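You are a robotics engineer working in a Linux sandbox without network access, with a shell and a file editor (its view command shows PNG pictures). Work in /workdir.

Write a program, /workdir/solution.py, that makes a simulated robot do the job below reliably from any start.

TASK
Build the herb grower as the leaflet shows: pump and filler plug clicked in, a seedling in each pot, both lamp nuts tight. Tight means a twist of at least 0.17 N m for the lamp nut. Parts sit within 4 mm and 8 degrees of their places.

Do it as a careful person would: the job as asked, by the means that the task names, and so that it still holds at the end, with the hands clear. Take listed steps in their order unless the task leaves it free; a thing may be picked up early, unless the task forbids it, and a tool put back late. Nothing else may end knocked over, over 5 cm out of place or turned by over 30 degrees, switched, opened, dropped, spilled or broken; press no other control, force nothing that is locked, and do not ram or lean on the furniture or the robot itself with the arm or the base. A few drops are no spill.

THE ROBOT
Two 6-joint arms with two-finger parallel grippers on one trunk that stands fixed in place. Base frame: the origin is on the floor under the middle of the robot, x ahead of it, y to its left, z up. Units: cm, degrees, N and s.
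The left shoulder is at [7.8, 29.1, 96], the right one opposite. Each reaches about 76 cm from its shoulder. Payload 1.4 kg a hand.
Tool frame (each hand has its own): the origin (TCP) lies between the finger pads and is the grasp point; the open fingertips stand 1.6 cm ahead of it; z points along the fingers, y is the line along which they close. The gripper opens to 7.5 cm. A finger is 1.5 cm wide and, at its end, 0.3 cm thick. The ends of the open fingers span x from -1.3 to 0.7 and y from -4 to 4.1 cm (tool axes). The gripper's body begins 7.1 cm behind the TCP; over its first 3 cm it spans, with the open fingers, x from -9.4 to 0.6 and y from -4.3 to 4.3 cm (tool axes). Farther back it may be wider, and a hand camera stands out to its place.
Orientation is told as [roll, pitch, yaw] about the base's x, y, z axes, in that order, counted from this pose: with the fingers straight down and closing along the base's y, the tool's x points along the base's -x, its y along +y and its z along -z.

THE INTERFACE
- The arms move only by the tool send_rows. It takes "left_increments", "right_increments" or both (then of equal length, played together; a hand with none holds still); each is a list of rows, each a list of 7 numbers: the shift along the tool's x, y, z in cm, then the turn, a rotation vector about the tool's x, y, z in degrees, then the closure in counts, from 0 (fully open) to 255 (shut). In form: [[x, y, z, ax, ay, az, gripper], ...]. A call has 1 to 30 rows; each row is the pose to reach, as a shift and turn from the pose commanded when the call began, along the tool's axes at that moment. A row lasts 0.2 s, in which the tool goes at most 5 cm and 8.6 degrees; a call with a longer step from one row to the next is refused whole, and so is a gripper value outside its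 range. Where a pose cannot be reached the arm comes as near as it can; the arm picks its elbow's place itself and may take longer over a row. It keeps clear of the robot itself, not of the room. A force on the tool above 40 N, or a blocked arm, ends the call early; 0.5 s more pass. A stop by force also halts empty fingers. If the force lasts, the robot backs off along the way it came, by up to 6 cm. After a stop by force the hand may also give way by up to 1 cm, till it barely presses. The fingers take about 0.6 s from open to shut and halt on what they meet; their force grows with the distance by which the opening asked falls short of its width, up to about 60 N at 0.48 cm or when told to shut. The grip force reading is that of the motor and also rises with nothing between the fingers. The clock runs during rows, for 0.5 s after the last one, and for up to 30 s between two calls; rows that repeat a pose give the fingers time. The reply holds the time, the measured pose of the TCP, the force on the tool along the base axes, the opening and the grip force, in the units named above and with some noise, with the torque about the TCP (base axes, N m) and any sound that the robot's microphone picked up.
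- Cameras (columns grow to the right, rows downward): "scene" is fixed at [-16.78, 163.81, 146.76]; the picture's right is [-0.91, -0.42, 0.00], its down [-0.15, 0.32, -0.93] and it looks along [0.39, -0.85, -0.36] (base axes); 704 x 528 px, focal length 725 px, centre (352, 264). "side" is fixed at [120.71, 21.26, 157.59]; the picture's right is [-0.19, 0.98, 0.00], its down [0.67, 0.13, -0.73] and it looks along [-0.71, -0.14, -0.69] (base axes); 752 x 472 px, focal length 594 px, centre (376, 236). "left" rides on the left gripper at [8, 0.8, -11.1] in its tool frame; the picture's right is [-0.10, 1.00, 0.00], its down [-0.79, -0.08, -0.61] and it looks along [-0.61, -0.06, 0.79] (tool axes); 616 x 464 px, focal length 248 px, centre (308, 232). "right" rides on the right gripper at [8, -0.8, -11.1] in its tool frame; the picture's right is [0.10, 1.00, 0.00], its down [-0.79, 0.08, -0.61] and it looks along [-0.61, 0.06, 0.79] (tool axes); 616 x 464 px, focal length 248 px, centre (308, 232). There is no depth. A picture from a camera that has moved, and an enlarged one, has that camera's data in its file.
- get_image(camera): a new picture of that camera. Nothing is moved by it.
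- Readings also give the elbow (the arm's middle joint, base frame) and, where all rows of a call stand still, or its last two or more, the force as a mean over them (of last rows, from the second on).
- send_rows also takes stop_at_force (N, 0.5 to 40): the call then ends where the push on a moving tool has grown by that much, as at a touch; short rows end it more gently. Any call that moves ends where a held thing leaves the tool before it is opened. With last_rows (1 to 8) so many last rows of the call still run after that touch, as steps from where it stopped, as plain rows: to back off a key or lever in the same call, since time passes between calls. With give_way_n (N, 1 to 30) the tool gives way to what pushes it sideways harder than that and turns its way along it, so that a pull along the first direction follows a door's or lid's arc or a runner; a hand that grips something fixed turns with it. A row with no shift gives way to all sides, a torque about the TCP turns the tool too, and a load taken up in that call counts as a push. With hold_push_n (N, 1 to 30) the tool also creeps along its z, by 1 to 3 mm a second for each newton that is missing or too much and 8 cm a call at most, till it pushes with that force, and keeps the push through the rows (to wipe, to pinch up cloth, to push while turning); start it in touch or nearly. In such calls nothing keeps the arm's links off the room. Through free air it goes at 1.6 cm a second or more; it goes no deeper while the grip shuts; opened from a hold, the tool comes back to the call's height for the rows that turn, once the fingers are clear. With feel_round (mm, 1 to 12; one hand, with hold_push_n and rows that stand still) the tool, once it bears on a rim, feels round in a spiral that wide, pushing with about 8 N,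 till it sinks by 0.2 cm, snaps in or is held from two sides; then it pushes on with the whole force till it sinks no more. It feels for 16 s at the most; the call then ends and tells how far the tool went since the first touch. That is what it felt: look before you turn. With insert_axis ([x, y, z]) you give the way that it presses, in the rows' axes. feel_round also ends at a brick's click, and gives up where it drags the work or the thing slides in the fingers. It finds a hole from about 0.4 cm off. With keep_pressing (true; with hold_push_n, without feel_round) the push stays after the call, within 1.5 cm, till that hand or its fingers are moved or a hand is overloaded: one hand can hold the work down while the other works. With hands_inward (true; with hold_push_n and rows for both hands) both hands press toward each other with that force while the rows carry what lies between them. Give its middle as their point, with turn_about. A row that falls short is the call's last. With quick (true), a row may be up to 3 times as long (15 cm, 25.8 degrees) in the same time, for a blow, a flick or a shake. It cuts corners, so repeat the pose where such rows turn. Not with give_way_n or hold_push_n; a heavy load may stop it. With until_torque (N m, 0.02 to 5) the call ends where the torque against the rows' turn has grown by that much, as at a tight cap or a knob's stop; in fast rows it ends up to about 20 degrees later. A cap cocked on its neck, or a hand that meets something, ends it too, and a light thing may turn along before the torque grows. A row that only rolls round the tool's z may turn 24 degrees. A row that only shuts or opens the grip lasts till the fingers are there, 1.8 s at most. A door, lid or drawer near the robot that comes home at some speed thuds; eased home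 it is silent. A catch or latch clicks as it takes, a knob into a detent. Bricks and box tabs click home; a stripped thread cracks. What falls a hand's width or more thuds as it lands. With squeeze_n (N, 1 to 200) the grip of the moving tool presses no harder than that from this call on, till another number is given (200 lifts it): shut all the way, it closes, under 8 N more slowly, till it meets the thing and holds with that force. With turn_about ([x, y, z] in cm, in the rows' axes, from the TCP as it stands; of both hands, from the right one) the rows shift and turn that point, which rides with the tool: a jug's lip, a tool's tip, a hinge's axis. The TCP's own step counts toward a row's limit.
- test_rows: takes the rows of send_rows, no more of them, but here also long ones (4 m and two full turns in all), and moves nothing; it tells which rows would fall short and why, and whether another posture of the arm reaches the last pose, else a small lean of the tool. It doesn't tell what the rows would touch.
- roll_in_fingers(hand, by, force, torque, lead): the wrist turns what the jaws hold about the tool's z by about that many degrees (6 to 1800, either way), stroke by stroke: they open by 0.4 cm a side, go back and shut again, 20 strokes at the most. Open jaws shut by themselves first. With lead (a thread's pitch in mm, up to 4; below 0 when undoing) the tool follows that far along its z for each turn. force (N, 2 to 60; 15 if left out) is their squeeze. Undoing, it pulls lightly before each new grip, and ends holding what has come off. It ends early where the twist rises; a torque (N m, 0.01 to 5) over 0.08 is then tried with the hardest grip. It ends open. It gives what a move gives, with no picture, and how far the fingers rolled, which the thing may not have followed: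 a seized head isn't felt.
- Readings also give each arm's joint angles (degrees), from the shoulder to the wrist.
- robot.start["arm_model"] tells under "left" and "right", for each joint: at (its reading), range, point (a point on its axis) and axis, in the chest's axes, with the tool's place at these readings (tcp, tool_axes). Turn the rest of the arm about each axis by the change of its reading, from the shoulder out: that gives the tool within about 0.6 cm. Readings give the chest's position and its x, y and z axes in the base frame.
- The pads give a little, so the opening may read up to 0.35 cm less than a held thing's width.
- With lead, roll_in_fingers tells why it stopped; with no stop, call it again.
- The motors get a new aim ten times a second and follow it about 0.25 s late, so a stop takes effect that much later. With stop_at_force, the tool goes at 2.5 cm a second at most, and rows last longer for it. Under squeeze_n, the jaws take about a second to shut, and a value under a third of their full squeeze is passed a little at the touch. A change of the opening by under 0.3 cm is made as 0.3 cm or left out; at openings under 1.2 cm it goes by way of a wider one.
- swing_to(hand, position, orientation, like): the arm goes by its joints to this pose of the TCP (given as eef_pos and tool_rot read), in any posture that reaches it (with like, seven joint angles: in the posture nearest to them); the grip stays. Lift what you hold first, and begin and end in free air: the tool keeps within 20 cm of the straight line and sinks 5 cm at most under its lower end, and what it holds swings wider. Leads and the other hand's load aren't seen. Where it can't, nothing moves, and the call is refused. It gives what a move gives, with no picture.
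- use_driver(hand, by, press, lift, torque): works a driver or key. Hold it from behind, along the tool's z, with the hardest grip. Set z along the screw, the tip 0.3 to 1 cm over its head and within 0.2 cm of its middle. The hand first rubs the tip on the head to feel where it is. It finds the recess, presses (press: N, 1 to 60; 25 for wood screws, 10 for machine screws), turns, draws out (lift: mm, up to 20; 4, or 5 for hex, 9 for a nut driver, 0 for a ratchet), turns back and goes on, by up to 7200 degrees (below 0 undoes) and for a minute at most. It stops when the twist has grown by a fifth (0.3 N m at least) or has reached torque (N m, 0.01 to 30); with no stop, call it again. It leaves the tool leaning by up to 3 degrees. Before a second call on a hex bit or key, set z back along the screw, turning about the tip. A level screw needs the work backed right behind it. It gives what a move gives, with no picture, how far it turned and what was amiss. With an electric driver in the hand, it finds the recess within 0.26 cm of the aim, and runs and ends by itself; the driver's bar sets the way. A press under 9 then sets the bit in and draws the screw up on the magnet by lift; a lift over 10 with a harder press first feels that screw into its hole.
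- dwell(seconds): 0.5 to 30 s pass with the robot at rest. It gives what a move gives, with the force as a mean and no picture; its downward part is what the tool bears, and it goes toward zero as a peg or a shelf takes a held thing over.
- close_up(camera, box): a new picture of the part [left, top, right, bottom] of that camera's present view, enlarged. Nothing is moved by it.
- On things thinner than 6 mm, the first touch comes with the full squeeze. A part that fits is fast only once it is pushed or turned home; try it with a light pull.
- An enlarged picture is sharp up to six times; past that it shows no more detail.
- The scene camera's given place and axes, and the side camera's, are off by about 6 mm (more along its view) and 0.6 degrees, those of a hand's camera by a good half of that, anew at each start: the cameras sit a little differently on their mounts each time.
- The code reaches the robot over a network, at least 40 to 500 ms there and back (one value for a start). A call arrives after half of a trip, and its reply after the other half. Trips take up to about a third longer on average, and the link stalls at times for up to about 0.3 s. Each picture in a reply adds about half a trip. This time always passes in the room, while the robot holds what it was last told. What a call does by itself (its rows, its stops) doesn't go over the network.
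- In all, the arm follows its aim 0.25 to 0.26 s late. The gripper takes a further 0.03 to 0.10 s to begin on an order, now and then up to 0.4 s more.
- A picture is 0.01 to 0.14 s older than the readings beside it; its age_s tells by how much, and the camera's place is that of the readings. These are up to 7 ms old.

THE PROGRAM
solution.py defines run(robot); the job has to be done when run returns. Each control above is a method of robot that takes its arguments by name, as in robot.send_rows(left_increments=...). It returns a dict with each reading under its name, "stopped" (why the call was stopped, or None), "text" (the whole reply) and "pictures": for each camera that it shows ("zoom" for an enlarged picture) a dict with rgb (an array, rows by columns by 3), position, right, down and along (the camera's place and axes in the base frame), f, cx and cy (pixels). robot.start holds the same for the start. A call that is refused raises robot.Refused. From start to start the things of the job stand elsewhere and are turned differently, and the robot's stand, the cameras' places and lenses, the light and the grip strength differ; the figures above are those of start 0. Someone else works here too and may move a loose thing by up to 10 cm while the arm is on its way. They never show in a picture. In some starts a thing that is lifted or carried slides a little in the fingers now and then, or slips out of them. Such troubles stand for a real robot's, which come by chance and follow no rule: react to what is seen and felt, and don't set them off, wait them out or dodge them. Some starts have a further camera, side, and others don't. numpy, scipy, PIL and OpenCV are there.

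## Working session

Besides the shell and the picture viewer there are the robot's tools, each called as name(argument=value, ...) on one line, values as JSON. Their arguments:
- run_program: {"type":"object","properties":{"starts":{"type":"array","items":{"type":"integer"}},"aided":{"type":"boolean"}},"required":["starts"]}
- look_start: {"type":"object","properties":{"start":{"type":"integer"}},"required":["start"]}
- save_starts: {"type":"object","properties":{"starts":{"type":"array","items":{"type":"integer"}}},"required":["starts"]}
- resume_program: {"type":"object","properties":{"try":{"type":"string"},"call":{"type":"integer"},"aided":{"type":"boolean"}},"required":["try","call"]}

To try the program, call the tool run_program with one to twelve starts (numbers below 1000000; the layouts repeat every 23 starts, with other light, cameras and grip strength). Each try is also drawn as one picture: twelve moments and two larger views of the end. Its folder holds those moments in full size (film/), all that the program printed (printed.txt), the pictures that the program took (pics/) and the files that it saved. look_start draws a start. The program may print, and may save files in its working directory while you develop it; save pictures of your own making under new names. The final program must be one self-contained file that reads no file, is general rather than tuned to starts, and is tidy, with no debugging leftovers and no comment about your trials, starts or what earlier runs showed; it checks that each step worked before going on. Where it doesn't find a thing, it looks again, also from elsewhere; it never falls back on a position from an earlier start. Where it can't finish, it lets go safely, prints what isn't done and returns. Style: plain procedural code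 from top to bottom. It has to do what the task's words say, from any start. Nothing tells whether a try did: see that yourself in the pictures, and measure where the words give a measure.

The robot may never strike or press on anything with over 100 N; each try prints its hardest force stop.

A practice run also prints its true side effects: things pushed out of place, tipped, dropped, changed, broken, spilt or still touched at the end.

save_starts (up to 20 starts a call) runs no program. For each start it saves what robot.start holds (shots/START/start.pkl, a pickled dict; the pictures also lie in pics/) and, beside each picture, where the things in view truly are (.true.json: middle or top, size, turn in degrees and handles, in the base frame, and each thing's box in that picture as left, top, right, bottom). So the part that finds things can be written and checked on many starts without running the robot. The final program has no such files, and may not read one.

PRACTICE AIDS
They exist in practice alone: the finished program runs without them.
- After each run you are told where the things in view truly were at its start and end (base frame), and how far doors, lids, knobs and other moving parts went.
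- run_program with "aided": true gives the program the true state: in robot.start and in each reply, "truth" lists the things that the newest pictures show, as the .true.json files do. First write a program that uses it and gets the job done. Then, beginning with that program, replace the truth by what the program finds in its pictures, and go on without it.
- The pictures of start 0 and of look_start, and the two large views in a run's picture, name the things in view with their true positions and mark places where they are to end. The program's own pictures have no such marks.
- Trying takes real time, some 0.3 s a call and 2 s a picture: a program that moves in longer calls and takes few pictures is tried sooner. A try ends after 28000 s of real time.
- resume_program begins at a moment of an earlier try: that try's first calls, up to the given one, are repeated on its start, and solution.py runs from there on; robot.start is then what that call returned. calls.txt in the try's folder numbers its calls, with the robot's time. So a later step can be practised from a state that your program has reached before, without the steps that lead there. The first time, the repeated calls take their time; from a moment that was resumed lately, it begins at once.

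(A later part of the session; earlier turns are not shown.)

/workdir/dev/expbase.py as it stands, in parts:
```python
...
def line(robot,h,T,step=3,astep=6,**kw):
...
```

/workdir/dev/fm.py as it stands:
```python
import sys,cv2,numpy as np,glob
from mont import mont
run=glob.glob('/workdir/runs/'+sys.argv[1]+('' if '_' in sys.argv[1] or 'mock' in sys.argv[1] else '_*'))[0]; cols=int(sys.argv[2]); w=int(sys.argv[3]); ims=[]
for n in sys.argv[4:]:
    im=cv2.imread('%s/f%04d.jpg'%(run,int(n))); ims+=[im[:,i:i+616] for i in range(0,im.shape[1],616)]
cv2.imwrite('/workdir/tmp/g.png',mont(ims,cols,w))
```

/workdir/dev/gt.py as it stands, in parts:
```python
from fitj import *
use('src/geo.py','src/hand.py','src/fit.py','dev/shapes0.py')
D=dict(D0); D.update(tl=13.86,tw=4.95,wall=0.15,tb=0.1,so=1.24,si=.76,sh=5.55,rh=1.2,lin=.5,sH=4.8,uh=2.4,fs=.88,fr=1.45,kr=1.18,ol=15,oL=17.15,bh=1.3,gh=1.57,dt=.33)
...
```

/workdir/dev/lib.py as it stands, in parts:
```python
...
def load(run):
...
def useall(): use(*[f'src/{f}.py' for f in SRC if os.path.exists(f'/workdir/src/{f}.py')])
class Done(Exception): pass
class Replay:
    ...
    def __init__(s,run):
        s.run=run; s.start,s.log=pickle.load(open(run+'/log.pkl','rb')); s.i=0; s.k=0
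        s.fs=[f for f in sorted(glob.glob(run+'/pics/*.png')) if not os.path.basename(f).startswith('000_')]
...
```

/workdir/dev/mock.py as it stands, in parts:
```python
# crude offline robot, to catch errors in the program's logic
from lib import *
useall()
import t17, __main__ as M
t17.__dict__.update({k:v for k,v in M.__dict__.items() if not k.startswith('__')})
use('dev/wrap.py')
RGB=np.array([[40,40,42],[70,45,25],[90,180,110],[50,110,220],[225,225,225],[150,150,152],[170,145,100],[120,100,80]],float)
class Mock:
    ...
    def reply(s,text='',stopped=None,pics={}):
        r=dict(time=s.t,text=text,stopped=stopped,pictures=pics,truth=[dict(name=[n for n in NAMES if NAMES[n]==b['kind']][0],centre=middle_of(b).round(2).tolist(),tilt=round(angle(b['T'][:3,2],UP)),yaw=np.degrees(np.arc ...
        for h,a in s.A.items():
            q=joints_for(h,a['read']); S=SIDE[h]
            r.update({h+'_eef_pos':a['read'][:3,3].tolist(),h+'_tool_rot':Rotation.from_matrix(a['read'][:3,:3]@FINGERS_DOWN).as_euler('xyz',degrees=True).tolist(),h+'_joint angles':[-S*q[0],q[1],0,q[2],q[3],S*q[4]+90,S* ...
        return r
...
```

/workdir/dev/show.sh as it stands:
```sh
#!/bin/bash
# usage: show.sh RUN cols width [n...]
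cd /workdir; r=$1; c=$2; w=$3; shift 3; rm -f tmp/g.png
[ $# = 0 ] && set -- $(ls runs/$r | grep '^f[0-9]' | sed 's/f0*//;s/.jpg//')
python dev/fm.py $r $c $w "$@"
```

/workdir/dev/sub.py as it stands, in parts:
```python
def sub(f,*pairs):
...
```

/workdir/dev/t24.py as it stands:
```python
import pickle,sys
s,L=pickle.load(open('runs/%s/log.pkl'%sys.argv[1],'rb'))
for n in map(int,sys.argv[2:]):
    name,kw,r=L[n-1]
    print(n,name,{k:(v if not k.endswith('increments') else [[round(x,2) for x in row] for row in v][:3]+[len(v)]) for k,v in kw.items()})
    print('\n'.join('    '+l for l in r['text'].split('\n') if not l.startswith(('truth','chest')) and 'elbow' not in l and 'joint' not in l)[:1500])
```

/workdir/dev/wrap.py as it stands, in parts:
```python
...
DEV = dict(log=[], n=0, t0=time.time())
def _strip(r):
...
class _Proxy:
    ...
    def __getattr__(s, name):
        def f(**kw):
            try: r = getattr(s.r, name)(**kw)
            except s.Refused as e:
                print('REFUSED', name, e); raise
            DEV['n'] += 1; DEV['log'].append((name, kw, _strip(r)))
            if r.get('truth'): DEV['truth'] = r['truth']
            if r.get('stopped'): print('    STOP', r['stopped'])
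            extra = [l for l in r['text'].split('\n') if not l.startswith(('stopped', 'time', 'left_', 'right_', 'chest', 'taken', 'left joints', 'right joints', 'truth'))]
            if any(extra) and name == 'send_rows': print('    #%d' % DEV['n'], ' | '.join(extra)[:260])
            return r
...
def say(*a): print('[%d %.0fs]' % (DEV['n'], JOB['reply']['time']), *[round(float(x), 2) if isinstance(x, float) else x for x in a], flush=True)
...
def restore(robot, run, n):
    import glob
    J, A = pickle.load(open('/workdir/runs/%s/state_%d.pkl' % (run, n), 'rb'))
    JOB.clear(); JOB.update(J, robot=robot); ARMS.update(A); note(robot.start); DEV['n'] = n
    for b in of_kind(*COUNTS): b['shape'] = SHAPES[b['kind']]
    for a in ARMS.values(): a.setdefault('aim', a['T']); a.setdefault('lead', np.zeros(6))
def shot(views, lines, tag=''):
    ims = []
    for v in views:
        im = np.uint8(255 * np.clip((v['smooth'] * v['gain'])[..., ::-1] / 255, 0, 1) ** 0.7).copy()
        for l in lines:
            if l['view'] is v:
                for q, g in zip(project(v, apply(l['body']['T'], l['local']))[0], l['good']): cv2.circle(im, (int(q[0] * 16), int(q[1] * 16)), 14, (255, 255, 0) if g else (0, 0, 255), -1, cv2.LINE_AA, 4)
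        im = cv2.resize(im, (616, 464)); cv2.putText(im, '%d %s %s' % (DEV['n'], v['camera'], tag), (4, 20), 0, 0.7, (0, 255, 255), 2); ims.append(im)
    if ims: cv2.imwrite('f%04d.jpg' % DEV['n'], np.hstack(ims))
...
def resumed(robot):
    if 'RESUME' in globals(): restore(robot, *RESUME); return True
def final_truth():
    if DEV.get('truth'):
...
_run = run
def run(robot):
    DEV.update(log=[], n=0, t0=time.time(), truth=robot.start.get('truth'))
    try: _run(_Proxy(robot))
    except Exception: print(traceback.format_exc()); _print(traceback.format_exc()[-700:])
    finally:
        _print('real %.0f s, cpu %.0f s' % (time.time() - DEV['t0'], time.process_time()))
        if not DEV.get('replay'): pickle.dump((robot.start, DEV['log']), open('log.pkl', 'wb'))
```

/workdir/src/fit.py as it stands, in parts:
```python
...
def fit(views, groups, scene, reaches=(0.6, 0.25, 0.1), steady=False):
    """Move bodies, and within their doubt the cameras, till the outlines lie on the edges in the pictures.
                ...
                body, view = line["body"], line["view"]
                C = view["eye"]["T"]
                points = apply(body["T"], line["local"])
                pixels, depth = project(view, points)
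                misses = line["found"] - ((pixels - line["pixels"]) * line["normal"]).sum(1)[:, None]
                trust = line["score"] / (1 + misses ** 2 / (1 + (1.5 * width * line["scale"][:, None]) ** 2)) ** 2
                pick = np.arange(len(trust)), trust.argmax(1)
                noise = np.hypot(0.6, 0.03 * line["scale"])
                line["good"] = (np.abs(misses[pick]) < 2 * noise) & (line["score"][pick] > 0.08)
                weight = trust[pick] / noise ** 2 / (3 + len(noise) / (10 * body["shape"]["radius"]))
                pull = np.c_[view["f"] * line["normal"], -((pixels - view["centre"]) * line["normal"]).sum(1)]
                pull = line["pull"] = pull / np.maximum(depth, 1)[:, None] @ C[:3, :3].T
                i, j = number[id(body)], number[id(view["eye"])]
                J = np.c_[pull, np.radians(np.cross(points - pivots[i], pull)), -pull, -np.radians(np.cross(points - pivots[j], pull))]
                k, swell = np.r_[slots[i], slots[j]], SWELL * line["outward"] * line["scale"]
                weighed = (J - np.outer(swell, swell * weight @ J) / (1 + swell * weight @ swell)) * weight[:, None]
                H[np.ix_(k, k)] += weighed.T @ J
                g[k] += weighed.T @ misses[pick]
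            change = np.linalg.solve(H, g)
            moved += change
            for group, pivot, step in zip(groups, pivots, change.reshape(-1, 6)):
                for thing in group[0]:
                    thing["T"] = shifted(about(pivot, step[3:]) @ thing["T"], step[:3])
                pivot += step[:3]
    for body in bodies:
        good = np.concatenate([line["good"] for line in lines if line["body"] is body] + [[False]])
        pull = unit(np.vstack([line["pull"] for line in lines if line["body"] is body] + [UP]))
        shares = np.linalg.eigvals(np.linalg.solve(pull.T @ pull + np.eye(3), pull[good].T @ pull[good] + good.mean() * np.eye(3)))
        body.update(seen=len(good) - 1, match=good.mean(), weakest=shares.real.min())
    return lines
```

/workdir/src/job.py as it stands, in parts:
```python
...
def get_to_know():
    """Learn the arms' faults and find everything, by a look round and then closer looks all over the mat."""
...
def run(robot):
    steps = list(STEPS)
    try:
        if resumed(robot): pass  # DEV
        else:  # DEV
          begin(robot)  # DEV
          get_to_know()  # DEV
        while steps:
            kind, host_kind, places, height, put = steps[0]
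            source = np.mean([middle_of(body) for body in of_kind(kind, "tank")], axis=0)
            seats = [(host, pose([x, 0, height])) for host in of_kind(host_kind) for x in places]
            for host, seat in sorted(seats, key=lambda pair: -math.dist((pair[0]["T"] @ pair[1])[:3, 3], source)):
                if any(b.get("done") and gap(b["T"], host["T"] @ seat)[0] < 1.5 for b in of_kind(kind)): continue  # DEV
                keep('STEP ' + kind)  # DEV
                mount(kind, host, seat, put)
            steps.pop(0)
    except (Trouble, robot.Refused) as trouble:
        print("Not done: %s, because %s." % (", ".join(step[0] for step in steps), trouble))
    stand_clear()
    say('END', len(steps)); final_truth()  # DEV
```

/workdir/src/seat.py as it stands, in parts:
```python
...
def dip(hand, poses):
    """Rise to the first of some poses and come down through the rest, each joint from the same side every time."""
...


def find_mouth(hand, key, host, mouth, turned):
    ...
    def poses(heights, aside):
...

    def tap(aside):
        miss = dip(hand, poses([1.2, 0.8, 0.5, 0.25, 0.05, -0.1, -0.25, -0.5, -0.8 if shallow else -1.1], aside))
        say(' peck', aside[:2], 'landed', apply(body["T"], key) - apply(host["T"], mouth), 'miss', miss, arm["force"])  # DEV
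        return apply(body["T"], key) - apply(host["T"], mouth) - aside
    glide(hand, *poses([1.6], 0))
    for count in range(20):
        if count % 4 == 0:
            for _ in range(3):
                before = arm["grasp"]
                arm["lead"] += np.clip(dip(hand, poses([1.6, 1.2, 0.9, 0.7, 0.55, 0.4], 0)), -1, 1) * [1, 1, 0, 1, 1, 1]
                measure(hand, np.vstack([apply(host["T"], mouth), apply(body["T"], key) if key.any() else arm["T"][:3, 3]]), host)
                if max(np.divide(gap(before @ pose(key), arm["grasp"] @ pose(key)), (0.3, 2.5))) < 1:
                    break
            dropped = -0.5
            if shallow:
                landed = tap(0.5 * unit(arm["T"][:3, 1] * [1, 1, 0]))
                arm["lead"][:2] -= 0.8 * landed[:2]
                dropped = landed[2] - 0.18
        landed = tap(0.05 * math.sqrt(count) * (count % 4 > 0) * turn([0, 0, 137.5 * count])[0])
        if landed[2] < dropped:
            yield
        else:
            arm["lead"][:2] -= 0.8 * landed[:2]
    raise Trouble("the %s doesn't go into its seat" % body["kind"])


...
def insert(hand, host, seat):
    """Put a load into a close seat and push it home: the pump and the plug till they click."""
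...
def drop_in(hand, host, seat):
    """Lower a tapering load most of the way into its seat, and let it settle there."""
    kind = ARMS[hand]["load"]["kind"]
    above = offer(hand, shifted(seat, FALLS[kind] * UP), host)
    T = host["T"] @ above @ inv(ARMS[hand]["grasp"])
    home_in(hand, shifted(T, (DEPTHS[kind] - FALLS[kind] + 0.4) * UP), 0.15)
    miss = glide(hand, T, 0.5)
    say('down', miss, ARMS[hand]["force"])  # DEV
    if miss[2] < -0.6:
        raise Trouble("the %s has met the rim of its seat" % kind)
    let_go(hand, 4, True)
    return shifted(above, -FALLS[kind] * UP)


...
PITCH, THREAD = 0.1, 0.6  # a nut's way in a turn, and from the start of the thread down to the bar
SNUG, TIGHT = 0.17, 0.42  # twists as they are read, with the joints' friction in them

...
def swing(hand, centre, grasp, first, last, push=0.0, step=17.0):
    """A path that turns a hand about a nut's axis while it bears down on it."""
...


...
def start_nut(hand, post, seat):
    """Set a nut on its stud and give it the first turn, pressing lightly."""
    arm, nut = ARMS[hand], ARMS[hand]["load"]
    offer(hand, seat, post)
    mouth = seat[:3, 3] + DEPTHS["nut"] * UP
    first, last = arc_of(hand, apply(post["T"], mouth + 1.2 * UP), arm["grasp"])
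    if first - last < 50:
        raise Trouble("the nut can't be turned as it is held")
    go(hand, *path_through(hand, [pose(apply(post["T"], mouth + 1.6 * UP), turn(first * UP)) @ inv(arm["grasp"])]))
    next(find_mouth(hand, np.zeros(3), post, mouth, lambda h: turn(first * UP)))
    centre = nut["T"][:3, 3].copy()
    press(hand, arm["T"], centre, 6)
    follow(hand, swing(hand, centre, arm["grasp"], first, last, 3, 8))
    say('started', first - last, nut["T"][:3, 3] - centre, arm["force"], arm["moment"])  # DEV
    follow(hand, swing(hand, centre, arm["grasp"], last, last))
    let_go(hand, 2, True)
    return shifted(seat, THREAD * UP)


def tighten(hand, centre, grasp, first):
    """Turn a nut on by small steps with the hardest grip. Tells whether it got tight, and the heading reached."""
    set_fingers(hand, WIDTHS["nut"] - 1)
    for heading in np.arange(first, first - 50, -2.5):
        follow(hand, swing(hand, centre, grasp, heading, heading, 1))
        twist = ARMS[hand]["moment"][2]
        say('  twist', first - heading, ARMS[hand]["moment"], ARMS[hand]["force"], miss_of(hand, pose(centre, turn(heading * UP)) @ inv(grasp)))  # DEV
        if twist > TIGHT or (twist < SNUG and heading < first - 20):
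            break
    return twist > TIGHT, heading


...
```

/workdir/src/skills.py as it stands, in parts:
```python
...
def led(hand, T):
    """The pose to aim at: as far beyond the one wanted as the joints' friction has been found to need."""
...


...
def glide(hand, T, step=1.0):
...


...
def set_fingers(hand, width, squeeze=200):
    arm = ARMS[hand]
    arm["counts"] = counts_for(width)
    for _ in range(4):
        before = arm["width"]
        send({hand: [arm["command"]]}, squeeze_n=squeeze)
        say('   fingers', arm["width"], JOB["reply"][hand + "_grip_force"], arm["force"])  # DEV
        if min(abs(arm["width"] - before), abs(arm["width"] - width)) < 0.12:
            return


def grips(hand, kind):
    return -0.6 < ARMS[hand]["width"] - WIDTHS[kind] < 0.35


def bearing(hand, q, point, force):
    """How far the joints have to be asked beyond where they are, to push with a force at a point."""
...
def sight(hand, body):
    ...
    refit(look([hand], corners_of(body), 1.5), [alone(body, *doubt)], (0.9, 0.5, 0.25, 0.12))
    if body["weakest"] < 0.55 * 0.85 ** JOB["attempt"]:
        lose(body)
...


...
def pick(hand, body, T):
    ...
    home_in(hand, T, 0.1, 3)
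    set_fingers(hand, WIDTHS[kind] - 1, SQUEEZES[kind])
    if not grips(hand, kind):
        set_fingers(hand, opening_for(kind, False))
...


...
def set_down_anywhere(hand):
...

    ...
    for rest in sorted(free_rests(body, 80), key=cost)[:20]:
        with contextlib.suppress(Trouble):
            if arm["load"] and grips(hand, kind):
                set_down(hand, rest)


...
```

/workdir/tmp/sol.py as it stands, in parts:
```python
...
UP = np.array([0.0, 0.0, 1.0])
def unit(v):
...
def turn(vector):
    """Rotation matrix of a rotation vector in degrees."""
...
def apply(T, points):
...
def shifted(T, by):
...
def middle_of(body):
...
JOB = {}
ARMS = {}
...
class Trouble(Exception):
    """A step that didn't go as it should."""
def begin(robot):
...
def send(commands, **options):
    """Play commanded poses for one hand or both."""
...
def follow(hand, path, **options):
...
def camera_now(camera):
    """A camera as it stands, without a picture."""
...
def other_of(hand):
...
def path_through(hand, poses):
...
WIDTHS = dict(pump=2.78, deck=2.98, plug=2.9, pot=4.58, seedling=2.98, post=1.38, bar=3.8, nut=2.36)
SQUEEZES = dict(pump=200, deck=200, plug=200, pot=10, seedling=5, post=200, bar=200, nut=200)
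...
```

resume_program(try="032_start10", call=299)

```text
start 10: the program ran to its end; ended at 570 s after 3 calls; force stops 0; side effects: hg plug1 is still touched; picture: runs/036_start10/film.png
truly, at the start (base frame, cm): grower tank middle [52.0, 12.5, 77.9], turned -90.0 degrees; pot deck middle [64.5, 39.5, 76.4], turned -90.0 degrees; grow pot middle [41.7, 52.6, 77.0], turned 126.0 degrees; seedling plug middle [33.9, -21.0, 75.5], turned 94.0 degrees; grow pot middle [51.3, 44.5, 77.0], turned 101.0 degrees; seedling plug middle [49.7, -9.2, 78.2], turned 106.0 degrees; grow pot middle [54.0, 35.0, 77.0], turned -90.0 degrees; seedling plug middle [56.1, -8.5, 78.2], turned 64.0 degrees; grow pot middle [35.7, 34.9, 76.1], turned 77.0 degrees; seedling plug middle [34.0, -26.1, 75.5], turned -93.0 degrees; lamp post middle [60.6, -17.5, 76.4], turned -90.0 degrees; lamp post middle [60.6, -24.0, 76.4], turned -90.0 degrees; lamp bar middle [66.8, 5.0, 75.7], turned -90.0 degrees; water pump middle [53.8, 58.2, 75.3], turned -76.0 degrees; filler plug middle [41.6, 45.5, 75.8], turned 145.0 degrees; lamp nut middle [55.5, -37.7, 74.6], turned -50.0 degrees
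truly, at the end (base frame, cm): grower tank middle [52.0, 12.5, 77.9], turned -90.0 degrees; pot deck middle [52.0, 12.4, 81.7], turned -90.0 degrees; grow pot middle [52.1, 7.2, 80.2], turned 62.0 degrees; seedling plug middle [33.9, -21.0, 75.5], turned 94.0 degrees; grow pot middle [52.0, 17.7, 80.2], turned 8.0 degrees; seedling plug middle [49.8, -9.1, 78.2], turned 106.0 degrees; grow pot middle [52.1, 22.9, 80.2], turned -100.0 degrees; seedling plug middle [56.1, -8.5, 78.2], turned 64.0 degrees; grow pot middle [52.1, 1.8, 80.2], turned 79.0 degrees; seedling plug middle [34.0, -26.1, 75.5], turned -93.0 degrees; lamp post middle [60.6, -17.5, 76.4], turned -90.0 degrees; lamp post middle [60.6, -24.0, 76.4], turned -90.0 degrees; lamp bar middle [66.8, 5.0, 75.7], turned -90.0 degrees; filler plug middle [52.0, 12.4, 83.6], turned 146.0 degrees; lamp nut middle [55.5, -37.7, 74.6], turned -50.0 degrees; lamp nut middle [41.0, -14.7, 75.5], turned 120.0 degrees
569.1 asked 0.07 {'squeeze_n': 5} 2.82 7.4 [49.49, -8.06, 79.41] None
570.0 asked 0.07 {'squeeze_n': 5} 2.82 7.7 [49.48, -8.06, 79.4] None
real 8 s, cpu 1 s
```

resume_program(try="032_start10", call=299)

```text
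start 10: the program ran to its end; ended at 570 s after 3 calls; force stops 0; side effects: hg plug1 is still touched; picture: runs/037_start10/film.png
truly, at the start (base frame, cm): grower tank middle [52.0, 12.5, 77.9], turned -90.0 degrees; pot deck middle [64.5, 39.5, 76.4], turned -90.0 degrees; grow pot middle [41.7, 52.6, 77.0], turned 126.0 degrees; seedling plug middle [33.9, -21.0, 75.5], turned 94.0 degrees; grow pot middle [51.3, 44.5, 77.0], turned 101.0 degrees; seedling plug middle [49.7, -9.2, 78.2], turned 106.0 degrees; grow pot middle [54.0, 35.0, 77.0], turned -90.0 degrees; seedling plug middle [56.1, -8.5, 78.2], turned 64.0 degrees; grow pot middle [35.7, 34.9, 76.1], turned 77.0 degrees; seedling plug middle [34.0, -26.1, 75.5], turned -93.0 degrees; lamp post middle [60.6, -17.5, 76.4], turned -90.0 degrees; lamp post middle [60.6, -24.0, 76.4], turned -90.0 degrees; lamp bar middle [66.8, 5.0, 75.7], turned -90.0 degrees; water pump middle [53.8, 58.2, 75.3], turned -76.0 degrees; filler plug middle [41.6, 45.5, 75.8], turned 145.0 degrees; lamp nut middle [55.5, -37.7, 74.6], turned -50.0 degrees
truly, at the end (base frame, cm): grower tank middle [52.0, 12.5, 77.9], turned -90.0 degrees; pot deck middle [52.0, 12.4, 81.7], turned -90.0 degrees; grow pot middle [52.1, 7.2, 80.2], turned 62.0 degrees; seedling plug middle [33.9, -21.0, 75.5], turned 94.0 degrees; grow pot middle [52.0, 17.7, 80.2], turned 8.0 degrees; seedling plug middle [49.8, -9.1, 78.2], turned 106.0 degrees; grow pot middle [52.1, 22.9, 80.2], turned -100.0 degrees; seedling plug middle [56.1, -8.5, 78.2], turned 64.0 degrees; grow pot middle [52.1, 1.8, 80.2], turned 79.0 degrees; seedling plug middle [34.0, -26.1, 75.5], turned -93.0 degrees; lamp post middle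 [60.6, -17.5, 76.4], turned -90.0 degrees; lamp post middle [60.6, -24.0, 76.4], turned -90.0 degrees; lamp bar middle [66.8, 5.0, 75.7], turned -90.0 degrees; filler plug middle [52.0, 12.4, 83.6], turned 146.0 degrees; lamp nut middle [55.5, -37.7, 74.6], turned -50.0 degrees; lamp nut middle [41.0, -14.7, 75.5], turned 120.0 degrees
569.1 asked 2.78 {'squeeze_n': 5} 2.82 7.4 [49.49, -8.06, 79.41] None
570.0 asked 2.78 {'squeeze_n': 5} 2.82 7.7 [49.48, -8.06, 79.4] None
real 8 s, cpu 1 s
```

```bash
cd /workdir; for r in 032_start4 032_start10; do echo == $r; grep -E 'refit|TROUBLE' runs/$r/log.txt | grep -v '| [a-z]' | cut -c1-110 | head -48; done; dev/show.sh 032_start10 4 330 78 104 172 202
```

```text
== 032_start4
[78 114s]   refit pump n214 m1.00 w0.78 err [ 0.01  0.05 -0.25] tilt 96.8/92 |
[86 127s]   refit pump n118 m0.94 w0.78 err [ 0.09  0.12 -0.32] tilt 92.1/88 |
[91 134s]   refit pump n208 m0.74 w0.34 err [ 0.08 -0.09 -0.05] tilt 92.0/92 |
[91 134s] TROUBLE the pump isn't where it was
[101 153s]   refit pump n243 m0.94 w0.78 err [ 0.11 -0.03 -0.27] tilt 91.8/92 |
[110 170s]   refit pump n126 m0.98 w0.62 err [ 0.05 -0.02 -0.2 ] tilt 1.0/1 |
[115 177s]   refit pump n168 m0.99 w0.62 err [-0.03 -0.05 -0.11] tilt 0.0/0 |
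[117 184s]   refit pump n260 m0.99 w0.79 err [-0.04 -0.1  -0.12] tilt 0.5/0 |
[144 235s]   refit deck n598 m0.98 w0.97 err [ 0.02 -0.12 -0.12] tilt 0.1/0 |
[169 282s]   refit plug n219 m0.64 w0.30 err [ 0.11  0.03 -0.15] tilt 0.1/0 |
[169 282s] TROUBLE the plug isn't where it was
[179 302s]   refit plug n220 m0.92 w0.67 err [ 0.08 -0.05 -0.15] tilt 0.2/0 |
[203 355s]   refit pot n240 m1.00 w0.90 err [ 0.04 -0.04 -0.13] tilt 0.1/0 |
[221 390s]   refit pot n233 m1.00 w0.88 err [ 0.03 -0.03 -0.12] tilt 0.0/0 |
[241 424s]   refit pot n212 m1.00 w0.84 err [ 0.07 -0.02 -0.11] tilt 0.0/0 |
[259 454s]   refit pot n202 m1.00 w0.89 err [-0.07 -0.06 -0.01] tilt 74.8/75 |
[279 494s]   refit seedling n183 m0.99 w0.90 err [ 0.02 -0.03 -0.09] tilt 0.3/0 |
[300 536s]   refit seedling n158 m0.99 w0.86 err [ 0.16 -0.11 -0.08] tilt 0.5/0 |
[318 573s]   refit seedling n192 m0.95 w0.70 err [ 0.07 -0.05 -0.08] tilt 0.6/0 |
[336 606s]   refit seedling n195 m0.90 w0.58 err [ 0.02  0.12 -0.08] tilt 79.9/80 |
[351 633s] TROUBLE the seedling has met the rim of its seat
[365 667s]   refit post n188 m0.99 w0.76 err [ 0.02 -0.05 -0.14] tilt 89.9/90 |
[375 683s]   refit post n124 m0.95 w0.80 err [ 0.12 -0.06 -0.1 ] tilt 88.6/88 |
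[381 692s]   refit post n193 m0.92 w0.71 err [-0.03 -0.03 -0.16] tilt 89.6/90 |
[384 703s]   refit post n212 m0.93 w0.74 err [ 0.07 -0.03 -0.16] tilt 90.0/90 |
[407 758s]   refit post n190 m0.99 w0.75 err [-0.09 -0.04 -0.15] tilt 90.0/90 |
[415 769s]   refit post n136 m0.99 w0.83 err [-0.08  0.01 -0.09] tilt 90.3/91 |
[420 776s]   refit post n191 m0.99 w0.76 err [ 0.07  0.08 -0.16] tilt 89.6/90 |
[422 779s]   refit post n177 m0.99 w0.62 err [ 0.01 -0.06 -0.16] tilt 89.4/90 |
[445 828s]   refit nut n248 m0.94 w0.71 err [ 8.15 15.02 -0.15] tilt 0.2/0 |
[453 840s]   refit nut n144 m0.95 w0.75 err [  2.34 -11.72   3.63] tilt 1.3/0 |
[459 848s]   refit nut n248 m0.88 w0.63 err [  2.66 -11.9   -1.05] tilt 0.3/0 |
[462 857s]   refit bar n412 m0.90 w0.88 err [-0.02 -0.01 -0.17] tilt 0.2/0 |
[469 868s]   refit bar n370 m0.89 w0.80 err [ 0.06  0.13 -0.16] tilt 0.0/0 |
[471 871s]   refit bar n435 m1.00 w0.94 err [ 0.03  0.06 -0.16] tilt 0.5/0 |
[499 921s]   refit nut n268 m0.99 w0.68 err [-0.12 -0.07 -0.14] tilt 0.1/0 |
[508 940s]   refit nut n164 m0.92 w0.64 err [ 0.08  0.06 -0.16] tilt 0.3/0 |
[514 949s]   refit nut n262 m0.95 w0.66 err [-0.06  0.04 -0.15] tilt 0.1/0 |
[517 961s]   refit nut n242 m0.95 w0.84 err [ 0.03 -0.08 -0.15] tilt 0.2/0 |
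[570 1086s] TROUBLE the nut doesn't go into its seat
[617 1204s] TROUBLE the nut doesn't go into its seat
[621 1213s]   refit nut n130 m0.99 w0.94 err [ 0.3   0.03 -0.16] tilt 0.6/0 |
[626 1220s]   refit nut n242 m0.98 w0.84 err [ 0.   -0.07 -0.15] tilt 0.4/0 |
[628 1223s]   refit nut n242 m0.97 w0.83 err [-0.03 -0.07 -0.15] tilt 0.8/0 |
[679 1346s] TROUBLE the nut doesn't go into its seat
[701 1393s]   refit nut n262 m0.98 w0.96 err [ 0.19 -0.08 -0.21] tilt 0.1/0 |
[715 1432s]   refit nut n263 m0.98 w0.92 err [ 0.11 -0.   -0.2 ] tilt 0.1/0 |
[729 1473s]   refit nut n256 m0.95 w0.86 err [ 0.1   0.04 -0.18] tilt 0.1/0 |
== 032_start10
[78 123s]   refit pump n257 m0.84 w0.54 err [-0.04 -0.09  0.05] tilt 91.8/92 |
[78 123s] TROUBLE the pump isn't where it was
[88 141s]   refit pump n264 m0.88 w0.58 err [ 0.02  0.02 -0.08] tilt 91.5/92 |
[97 161s]   refit pump n151 m0.99 w0.69 err [ 0.04 -0.07 -0.14] tilt 1.6/2 |
[102 168s]   refit pump n231 m0.89 w0.58 err [ 0.08 -0.12 -0.  ] tilt 0.2/0 |
[104 173s]   refit pump n258 m0.82 w0.45 err [ 0.1  -0.07 -0.  ] tilt 0.2/0 |
[104 173s] TROUBLE the pump isn't where it was
[115 193s]   refit pump n258 m0.84 w0.50 err [ 0.1  -0.12 -0.01] tilt 0.1/0 |
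[147 261s]   refit deck n591 m0.94 w0.93 err [-0.03 -0.04  0.  ] tilt 0.2/0 |
[172 303s]   refit plug n219 m0.76 w0.37 err [ 0.12 -0.14 -0.04] tilt 0.1/0 |
[172 303s] TROUBLE the plug isn't where it was
[182 323s]   refit plug n213 m0.66 w0.36 err [ 0.   -0.18 -0.04] tilt 0.1/0 |
[182 323s] TROUBLE the plug isn't where it was
[192 343s]   refit plug n213 m0.65 w0.32 err [ 0.07 -0.14 -0.04] tilt 0.1/0 |
[192 343s] TROUBLE the plug isn't where it was
[202 367s]   refit plug n213 m0.81 w0.58 err [ 0.05 -0.1  -0.04] tilt 0.1/0 |
[225 418s]   refit pot n229 m0.97 w0.84 err [ 0.1  -0.13  0.  ] tilt 0.1/0 |
[243 456s]   refit pot n228 m1.00 w0.87 err [ 0.08 -0.16  0.02] tilt 0.1/0 |
[260 492s]   refit pot n210 m1.00 w0.85 err [ 0.04 -0.16  0.01] tilt 0.1/0 |
[277 524s]   refit pot n200 m1.00 w0.83 err [ 0.02 -0.1   0.  ] tilt 0.0/0 |
[294 560s]   refit seedling n161 m0.96 w0.77 err [-0.07  0.09  0.01] tilt 0.1/0 |
[302 573s] TROUBLE the fingers missed the seedling
[315 613s]   refit seedling n198 m0.43 w0.09 err [-0.01  0.05  0.01] tilt 0.5/0 |
[315 613s] TROUBLE the seedling isn't where it was
[327 652s]   refit seedling n149 m0.27 w0.06 err [0.13 0.33 0.01] tilt 0.3/0 |
[327 652s] TROUBLE the seedling isn't where it was
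[339 689s]   refit seedling n149 m0.50 w0.12 err [0.13 0.32 0.01] tilt 0.8/0 |
[339 689s] TROUBLE the seedling isn't where it was
[351 726s]   refit seedling n167 m0.24 w0.06 err [-0.12 -0.03  0.01] tilt 0.2/0 |
[351 726s] TROUBLE the seedling isn't where it was
[363 764s]   refit seedling n171 m0.17 w0.09 err [ 0.05  0.04 -0.06] tilt 4.2/0 |
[363 764s] TROUBLE the seedling isn't where it was
[375 804s]   refit seedling n143 m0.54 w0.14 err [0.14 0.38 0.01] tilt 0.8/0 |
[375 804s] TROUBLE the seedling isn't where it was
[387 844s]   refit seedling n175 m0.47 w0.11 err [-0.1  -0.07  0.01] tilt 0.3/0 |
[387 844s] TROUBLE the seedling isn't where it was
```

View /workdir/tmp/g.png

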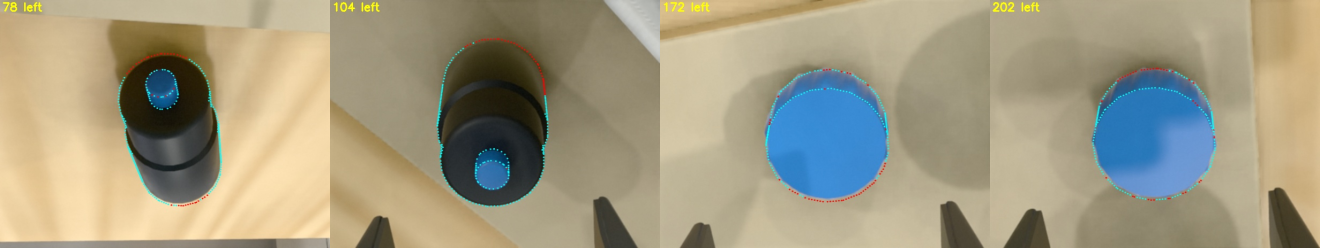

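```bash
cd /workdir; sed -n 292,317p runs/032_start4/log.txt | cut -c1-200; grep -E ' down ' runs/032_start4/log.txt runs/032_start10/log.txt| cut -c1-120; sed -n 100,137p runs/032_start4/log.txt | grep -v 'slip?' | cut -c1-170
```

```text
[334 597s] take seedling right 24.27 [ 61.29 -40.13  75.42] tilt 80 tool [ 0.24  0.34 -0.91] rest False
[336 606s]   refit seedling n195 m0.90 w0.58 err [ 0.02  0.12 -0.08] tilt 79.9/80 |
[337 608s]    home [-0.07  0.06 -0.36  0.06  0.17 -0.16] [-3.1  0.8  1. ]
[338 609s]    home [-0.04 -0.   -0.05  0.01  0.09  0.11] [ 2.  -1.   0.2]
[339 610s]    home [-0.13  0.08 -0.11  0.08  0.42  0.21] [-0.8  0.2  0.7]
[340 612s]    home [ 0.11  0.28  0.1  -0.04 -0.14  0.24] [ 4.7 -2.2  1. ]
[341 613s]    home [ 0.08  0.13  0.13  0.19 -0.21  0.13] [ 0.2 -1.4  2.8]
[342 615s]    fingers 2.9 4.4 [-1.57 -0.02  0.48]
[343 616s]    fingers 2.9 4.3 [-1.78  0.15 -0.2 ]
[344 618s] kept holding seedling
[348 626s]   slip? held 0.80 best 0.89 (0.10241764529627898, 0.7006310481647052)
[348 626s]   refit seedling n209 m0.98 w0.90 err [ 0.05  0.01 -0.16] tilt 0.9/2 | pot n165 m0.98 w0.94 err [ 0.07  0.   -0.11] tilt 0.1/0 |
[349 630s]    home [ 0.14  0.2   0.44  0.21 -0.58 -0.16] [-5.8 -0.7  0.2]
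[350 631s]    home [-0.09  0.04  0.13 -0.01  0.33 -0.  ] [ 2.7 -0.5 -0.7]
[351 633s] down [-0.28 -0.05 -0.67 -0.1   1.    0.13] [0.3 0.3 0.1]
[351 633s] TROUBLE the seedling has met the rim of its seat
Trouble with the seedling: the seedling has met the rim of its seat
[353 637s] kept holding seedling
[356 638s]   slip? held 0.89 best 0.00 (0.05686684969619387, 0.8855252937275742)
[356 638s]   refit seedling n214 m0.98 w0.90 err [ 0.07  0.02 -0.13] tilt 0.4/1 | pot n163 m0.98 w0.94 err [ 0.07  0.03 -0.1 ] tilt 0.1/0 |
[357 641s]    home [-0.01  0.01 -0.28 -0.02  0.71  0.1 ] [ 4.4  0.1 -1. ]
[358 642s]    home [ 0.    0.02 -0.    0.13  0.24  0.14] [-2.4 -0.2  0.9]
[359 645s] down [-0.02  0.06 -0.05  0.22 -0.37  0.  ] [-1.6 -0.2 -0.2]
[360 646s]    fingers 3.7 0.0 [ 1.67 -0.37 -0.42]
[363 648s]   refit seedling n174 m0.85 w0.72 err [-0.03 -0.05 -0.12] tilt 0.3/0 | tank n83 m0.75 w0.56 err [ 0.02 -0.06 -0.12] tilt 0.1/0 |
[363 648s] seat seedling [-0.07 -0.04  0.05] [0.01 0.23 0.19]
runs/032_start4/log.txt:[215 377s] down [-0.1   0.03 -0.47  0.27  0.3   0.04] [ 0.1 -0.6  0.3]
runs/032_start4/log.txt:[235 413s] down [-0.12  0.06 -0.54  0.31  0.54 -0.08] [ 0.5 -0.1  0.1]
runs/032_start4/log.txt:[253 445s] down [-0.05  0.17 -0.33  0.28  0.46  0.17] [ 6.3 -2.1  0.1]
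runs/032_start4/log.txt:[272 477s] down [ 0.06 -0.01 -0.06 -0.12 -0.26 -0.01] [-0.6 -0.3  0.1]
runs/032_start4/log.txt:[293 516s] down [ 0.01 -0.02 -0.14 -0.08 -0.06 -0.19] [-1.3  0.   0.9]
runs/032_start4/log.txt:[312 558s] down [-0.08 -0.01 -0.3  -0.39  0.1  -0.07] [-3.3 -1.9 -1.1]
runs/032_start4/log.txt:[330 594s] down [-0.16 -0.12 -0.46 -0.33  0.35 -0.15] [1.2 1.  0.9]
runs/032_start4/log.txt:[351 633s] down [-0.28 -0.05 -0.67 -0.1   1.    0.13] [0.3 0.3 0.1]
runs/032_start4/log.txt:[359 645s] down [-0.02  0.06 -0.05  0.22 -0.37  0.  ] [-1.6 -0.2 -0.2]
runs/032_start4/log.txt:[492 906s] down [-0.12 -0.28  0.24 -0.31  0.62 -0.35] [-0.6 -1.   0.3]
runs/032_start10/log.txt:[237 441s] down [-0.14  0.06 -0.28  0.13  0.23 -0.05] [-6.   3.6 -0.9]
runs/032_start10/log.txt:[254 478s] down [-0.02  0.12 -0.3  -0.    0.18  0.08] [ 0.9 -0.4  0.9]
runs/032_start10/log.txt:[271 514s] down [-0.07 -0.05 -0.2  -0.01  0.33  0.01] [ 4.8 -1.9 -1. ]
runs/032_start10/log.txt:[288 545s] down [-0.09  0.1  -0.31  0.12  0.37  0.01] [0.3 0.2 0. ]
[122 191s]    fingers 2.59 45.4 [ 0.62 -0.16  0.37]
[123 192s]    fingers 2.59 45.2 [ 0.1  -0.41  0.74]
[124 194s] kept holding pump
[127 197s]   refit pump n160 m0.98 w0.96 err [ 0.03  0.03 -0.13] tilt 0.3/1 | tank n1040 m0.83 w0.77 err [ 0.04  0.05 -0.13] tilt 0.0/0 |
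[131 203s]   refit pump n200 m0.89 w0.50 err [ 0.07  0.01 -0.21] tilt 1.6/1 | tank n682 m0.72 w0.67 err [ 0.03  0.02 -0.08] tilt 0.0/0 |
[132 208s]  peck [0.35 0.35] landed [ 0.43  0.19 -0.13] miss [-0.07  0.16 -0.67  0.09  0.22  0.11] [ 0.7 -0.2  2.6]
[133 211s]  peck [0. 0.] landed [ 0.06  0.09 -0.18] miss [-0.04 -0.09 -0.62 -0.08  0.44 -0.19] [-3.8  1.9  3.4]
[134 214s]  peck [-0.04 -0.03] landed [ 0.08  0.04 -0.18] miss [-0.1  -0.08 -0.62  0.13  0.38 -0.29] [ 3.  -1.4  3.9]
[135 217s]  peck [0.01 0.07] landed [-0.07  0.06 -0.15] miss [ 0.08  0.01 -0.65  0.07  0.03 -0.17] [-2.1  0.2  3.5]
[136 221s]  peck [ 0.05 -0.07] landed [ 0.06 -0.1  -0.45] miss [ 0.01  0.02 -0.35  0.28  0.52 -0.04] [ 0.6 -0.1 -0.3]
[137 223s]  pressed 10 [ 0.14 -0.11  0.2  -0.16 -0.54 -0.15] [-2.2  1.6  0.5] False
    #138 heard: snap
[138 226s]  pressed 22 [ 0.26 -0.19  0.26 -0.42 -0.97 -0.13] [ 4.2 -1.4  0.3] True
[139 227s]    fingers 3.6 0.1 [ 1.28 -0.76  0.06]
[142 229s]   refit pump n304 m0.98 w0.89 err [ 0.06  0.08 -0.22] tilt 0.3/0 | tank n761 m0.78 w0.69 err [ 0.02  0.1  -0.1 ] tilt 0.0/0 |
[142 229s] seat pump [ 0.04 -0.02 -0.12] [-0.3  -0.01  0.03]
[142 229s] kept STEP deck
[142 229s] take deck left 24.93 [64.51 34.42 76.28] tilt 0 tool [ 0.48 -0.13 -0.87] rest False
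[144 235s]   refit deck n598 m0.98 w0.97 err [ 0.02 -0.12 -0.12] tilt 0.1/0 |
[145 237s]    home [-0.11 -0.03 -0.43 -0.33  0.45  0.06] [ 1.   0.2 -0.3]
[146 238s]    home [0.06 0.   0.07 0.16 0.   0.13] [-2.8 -1.2 -0.1]
[147 240s]    home [-0.1  -0.06 -0.1   0.09  0.15  0.17] [-0.3 -0.3  0.8]
[148 241s]    fingers 2.88 48.6 [-2.9  -0.01  0.56]
[149 242s]    fingers 2.88 48.4 [-2.12  0.3   0.21]
[150 244s] kept holding deck
[151 248s] resync (0.9912275648480365, 1.9290496710770197)
[154 249s]   refit deck n1097 m0.94 w0.90 err [-0.01 -0.02 -0.05] tilt 2.8/3 | tank n682 m0.73 w0.47 err [ 0.12  0.1  -0.12] tilt 0.0/0 |
[158 255s]   refit deck n1351 m0.97 w0.94 err [ 0.04 -0.05 -0.12] tilt 0.9/1 | tank n715 m0.47 w0.42 err [ 0.02 -0.28 -0.06] tilt 0.0/0 |
[159 260s]  peck [0. 0.] landed [ 0.13  0.12 -0.4 ] miss [-0.11 -0.14 -0.69  0.33  0.52 -0.01] [-4.1  3.5  3.2]
[160 263s]  peck [-0.04 -0.03] landed [ 0.15 -0.32 -0.31] miss [-0.14  0.25 -0.78  0.78  0.86 -0.14] [-1.3  0.9  1.7]
[161 266s]  peck [0.01 0.07] landed [-0.1   0.15 -0.76] miss [ 0.14 -0.08 -0.34 -0.06  0.6   0.31] [-1.1 -0.2  4.1]
[163 270s]  pressed 7 [ 0.08 -0.16  0.18 -0.12 -0.39 -0.03] [-1.9  2.  -1.7] False
[164 271s]    fingers 3.77 0.0 [-0.87  0.42  0.27]
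[167 273s]   refit deck n1268 m0.99 w0.94 err [-0.02 -0.02 -0.09] tilt 0.2/0 | tank n411 m0.65 w0.56 err [ 0.1  -0.21  0.01] tilt 0.0/0 |
```

```bash
cd /workdir; cat > tmp/e.py <<'E'
import sys; sys.path.insert(0,'dev')
from sub import sub
sub('src/seat.py',('''    def tap(aside):
        miss = dip(hand, poses([1.2, 0.8, 0.5, 0.25, 0.05, -0.1, -0.25, -0.5, -0.8 if shallow else -1.1], aside))
        say(' peck', aside[:2], 'landed', apply(body["T"], key) - apply(host["T"], mouth), 'miss', miss, arm["force"])  # DEV
        return apply(body["T"], key) - apply(host["T"], mouth) - aside
''','''    def tap(aside):
        """Touch down beside the mouth's middle and bear on it. Gives the height reached."""
        dip(hand, poses([1.2, 0.8, 0.5, 0.3, 0.15, 0], aside))
        astray = apply(body["T"], key) - apply(host["T"], mouth) - aside
        path = path_through(hand, [led(hand, T) for T in poses([-0.15, -0.3] if shallow else [-0.2, -0.4, -0.65], aside)])
        follow(hand, path + [path[-1] + bearing(hand, path[-1], apply(body["T"], key), -force * UP) for force in (1, 2)])
        say(' peck', aside[:2], 'touch', astray + aside, 'landed', apply(body["T"], key) - apply(host["T"], mouth), arm["force"])  # DEV
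        arm["lead"][:2] -= 0.7 * astray[:2]
        return apply(body["T"], key)[2] - apply(host["T"], mouth)[2]
'''),('''            dropped = -0.5
            if shallow:
                landed = tap(0.5 * unit(arm["T"][:3, 1] * [1, 1, 0]))
                arm["lead"][:2] -= 0.8 * landed[:2]
                dropped = landed[2] - 0.18
        landed = tap(0.05 * math.sqrt(count) * (count % 4 > 0) * turn([0, 0, 137.5 * count])[0])
        if landed[2] < dropped:
            yield
        else:
            arm["lead"][:2] -= 0.8 * landed[:2]
''','''            dropped = max(tap(0.5 * unit(arm["T"][:3, 1] * [1, 1, 0])), -0.22) - 0.18 if shallow else -0.55
        if tap(0.05 * math.sqrt(count) * (count % 4 > 0) * turn([0, 0, 137.5 * count])[0]) < dropped:
            yield
'''),('''        raise Trouble("the nut can't be turned as it is held")
''','''        raise Trouble("the nut can't be turned as it is held")
    watched = unit((middle_of(post) - camera_now(other_of(hand))["eye"]["T"][:3, 3]) * [1, 1, 0])
    first = max(range(first, last + 49, -5), key=lambda heading: min(abs(turn(heading * UP)[:, 1] @ watched), 0.7))
'''),('''Set a nut on its stud and give it the first turn, pressing lightly."""''','''Set a nut on its stud, from a heading at which the two cameras see it crosswise, and give it the first turn."""'''),
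('''    if miss[2] < -0.6:
        raise Trouble("the %s has met the rim of its seat" % kind)
''','''    if miss[2] < -1.2:
        raise Trouble("the %s has met the rim of its seat" % kind)
    if miss[2] < -0.25:
        glide(hand, shifted(T, 0.8 * miss[:3]))
'''),('''    set_fingers(hand, WIDTHS["nut"] - 1)
    for heading in np.arange(first, first - 50, -2.5):
        follow(hand, swing(hand, centre, grasp, heading, heading, 1))
        twist = ARMS[hand]["moment"][2]
''','''    shut_on(hand, "nut")
    twists = [0]
    for heading in np.arange(first, first - 50, -2.5):
        follow(hand, swing(hand, centre, grasp, heading, heading, 1))
        twists.append(ARMS[hand]["moment"][2])
'''),('''        if twist > TIGHT or (twist < SNUG and heading < first - 20):
            break
    return twist > TIGHT, heading
''','''        if min(twists[-2:]) > TIGHT or np.mean(twists[-7:]) > 0.85 * TIGHT:
            return True, heading
        if max(twists[-2:]) < SNUG and heading < first - 20:
            break
    return False, heading
'''),('SNUG, TIGHT = 0.17, 0.42','SNUG, TIGHT = 0.17, 0.4'))
sub('src/skills.py',('''        send({hand: [arm["command"]]}, squeeze_n=squeeze)
''','''        with contextlib.suppress(Trouble):
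            send({hand: [arm["command"]]}, squeeze_n=squeeze)
'''),('''def grips(hand, kind):
    return -0.6 < ARMS[hand]["width"] - WIDTHS[kind] < 0.35
''','''def shut_on(hand, kind):
    """Shut the fingers on a part. On a seedling they are told to go hardly beyond its width, so that they can't crush it."""
    set_fingers(hand, WIDTHS[kind] - (0.22 if kind == "seedling" else 1), SQUEEZES[kind])


def grips(hand, kind):
    return -0.6 < ARMS[hand]["width"] - WIDTHS[kind] < 0.35 and JOB["reply"][hand + "_grip_force"] > 0.6
'''),('''    set_fingers(hand, WIDTHS[kind] - 1, SQUEEZES[kind])
    if not''','''    shut_on(hand, kind)
    if not'''),('body["weakest"] < 0.55 * 0.85','body["weakest"] < 0.45 * 0.85'))
sub('src/fit.py',('''                line["good"] = (np.abs(misses[pick]) < 2 * noise) & (line["score"][pick] > 0.08)
''','''                line["off"] = np.where(line["score"][pick] > 0.08, np.abs(misses[pick]) / noise, np.inf)
'''),('''        good = np.concatenate([line["good"] for line in lines if line["body"] is body] + [[False]])
''','''        off = np.concatenate([line["off"] for line in lines if line["body"] is body] + [[np.inf]])
'''),('''        shares = np.linalg.eigvals(np.linalg.solve(pull.T @ pull + np.eye(3), pull[good].T @ pull[good] + good.mean() * np.eye(3)))
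        body.update(seen=len(good) - 1, match=good.mean(), weakest''','''        near = off < 3.5
        shares = np.linalg.eigvals(np.linalg.solve(pull.T @ pull + np.eye(3), pull[near].T @ pull[near] + near.mean() * np.eye(3)))
        body.update(seen=len(off) - 1, match=np.mean(off < 2), weakest'''))
sub('dev/wrap.py',("l['good']","l['off'] < 2"))
sub('src/job.py',('''        if resumed(robot): pass  # DEV
        else:  # DEV
          begin(robot)  # DEV
          get_to_know()  # DEV
''','''        resumed(robot)  # DEV
        begin(robot)
        get_to_know()
'''))
sub('dev/wrap.py',("restore(robot, *RESUME); return True","restore(robot, *RESUME); globals().update(begin=lambda r: 0, get_to_know=lambda: 0)"),
("    for a in ARMS.values(): a.setdefault","    for l in JOB['lenses'].values(): l['gain'] = np.float32(l['gain'])\n    for a in ARMS.values(): a.setdefault"),
("DEV['log'].append((name, kw, _strip(r)))","pickle.dump((name, kw, _strip(r)), DEV['log']); DEV['log'].flush()"),
("    DEV.update(log=[], n=0,","    DEV.update(log=open('calls.pkl', 'wb'), n=0,"),
("    try: _run(_Proxy(robot))","    pickle.dump(robot.start, DEV['log'])\n    try: _run(_Proxy(robot))"),
("        if not DEV.get('replay'): pickle.dump((robot.start, DEV['log']), open('log.pkl', 'wb'))\n",""),
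("cpu %.0f s' % (time.time() - DEV['t0'], time.process_time())","cpu %.0f s, %d MB' % (time.time() - DEV['t0'], time.process_time(), __import__('resource').getrusage(0).ru_maxrss / 1024)"))
sub('dev/mock.py',("    return True\nrun(R)","    globals().update(begin=lambda r: 0, get_to_know=lambda: 0)\nrun(R)"),("h+'_grip_force':0,","h+'_grip_force':9*bool(a['held']),"))
sub('dev/lib.py',("pickle.load(open(run+'/log.pkl','rb')); s.i=0","calls(run); s.i=0"),("class Done(Exception): pass","""def calls(run):
    if os.path.exists(run+'/log.pkl'): return pickle.load(open(run+'/log.pkl','rb'))
    f=open(run+'/calls.pkl','rb'); L=[]
    try:
        while 1: L.append(pickle.load(f))
    except Exception: return L[0],L[1:]
class Done(Exception): pass"""))
sub('dev/t24.py',("import pickle,sys\ns,L=pickle.load(open('runs/%s/log.pkl'%sys.argv[1],'rb'))","from lib import *\ns,L=calls('runs/'+sys.argv[1])"))
E
python tmp/e.py; dev/build.sh; OMP_NUM_THREADS=1 timeout 550 python dev/mock.py 4 0 > tmp/mock.txt 2>&1 & OMP_NUM_THREADS=1 python dev/t16.py 013_start0 013_start5 013_start12 032_start4 032_start10 2>&1 | grep -E '^start|MISS|TILT|Error'; wait; cat tmp/mock.txt; grep -E 'TROUBLE|END|FINAL' runs/mock4/log.txt | cut -c1-600; df -h /workdir | tail -1
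```

```text
2315 solution.py
start 013_start0 29 []
start 013_start5 35 []
start 013_start12 29 []
start 032_start4 30 []
start 032_start10 31 []
real 82 s, cpu 81 s, 249 MB
[105 176s] TROUBLE the pump doesn't go into its seat
[176 293s] TROUBLE the pump doesn't go into its seat
[261 429s] TROUBLE the pump doesn't go into its seat
[332 546s] TROUBLE the pump doesn't go into its seat
[417 685s] TROUBLE the pump doesn't go into its seat
[488 802s] TROUBLE the pump doesn't go into its seat
[574 948s] TROUBLE the pump doesn't go into its seat
[645 1065s] TROUBLE the pump doesn't go into its seat
[656 1083s] END 8
FINAL plug [-31.8 -10.6   0.9] 0 | pot [ -8.9 -17.5   1.1] 75 | pot [-21.2 -10.9   2.1] 0 | pot [-39.   -7.4   2.1] 0 | pot [-29.5  -5.1   2.1] 0 | tank [0. 0. 3.] 0 | bar [ 7.5 14.8  0.8] 0 | nut [41.4 -1.7  0.6] 0 | nut [-23.2  -0.4   0.6] 0 | post [36.5  8.6  1.5] 90 | post [30.   8.6  1.5] 90 | deck [-27.   12.5   1.5] 0 | seedling [47.3 -2.9  2.4] 0 | seedling [23.   1.9  3.3] 0 | seedling [49.8  2.9  2.4] 0 | seedling [47.6  9.4  0.6] 80 | pump [ 3.7 -8.2  2.2] 0 |
/dev/vda        252G  4.9G   77G   6% /
```

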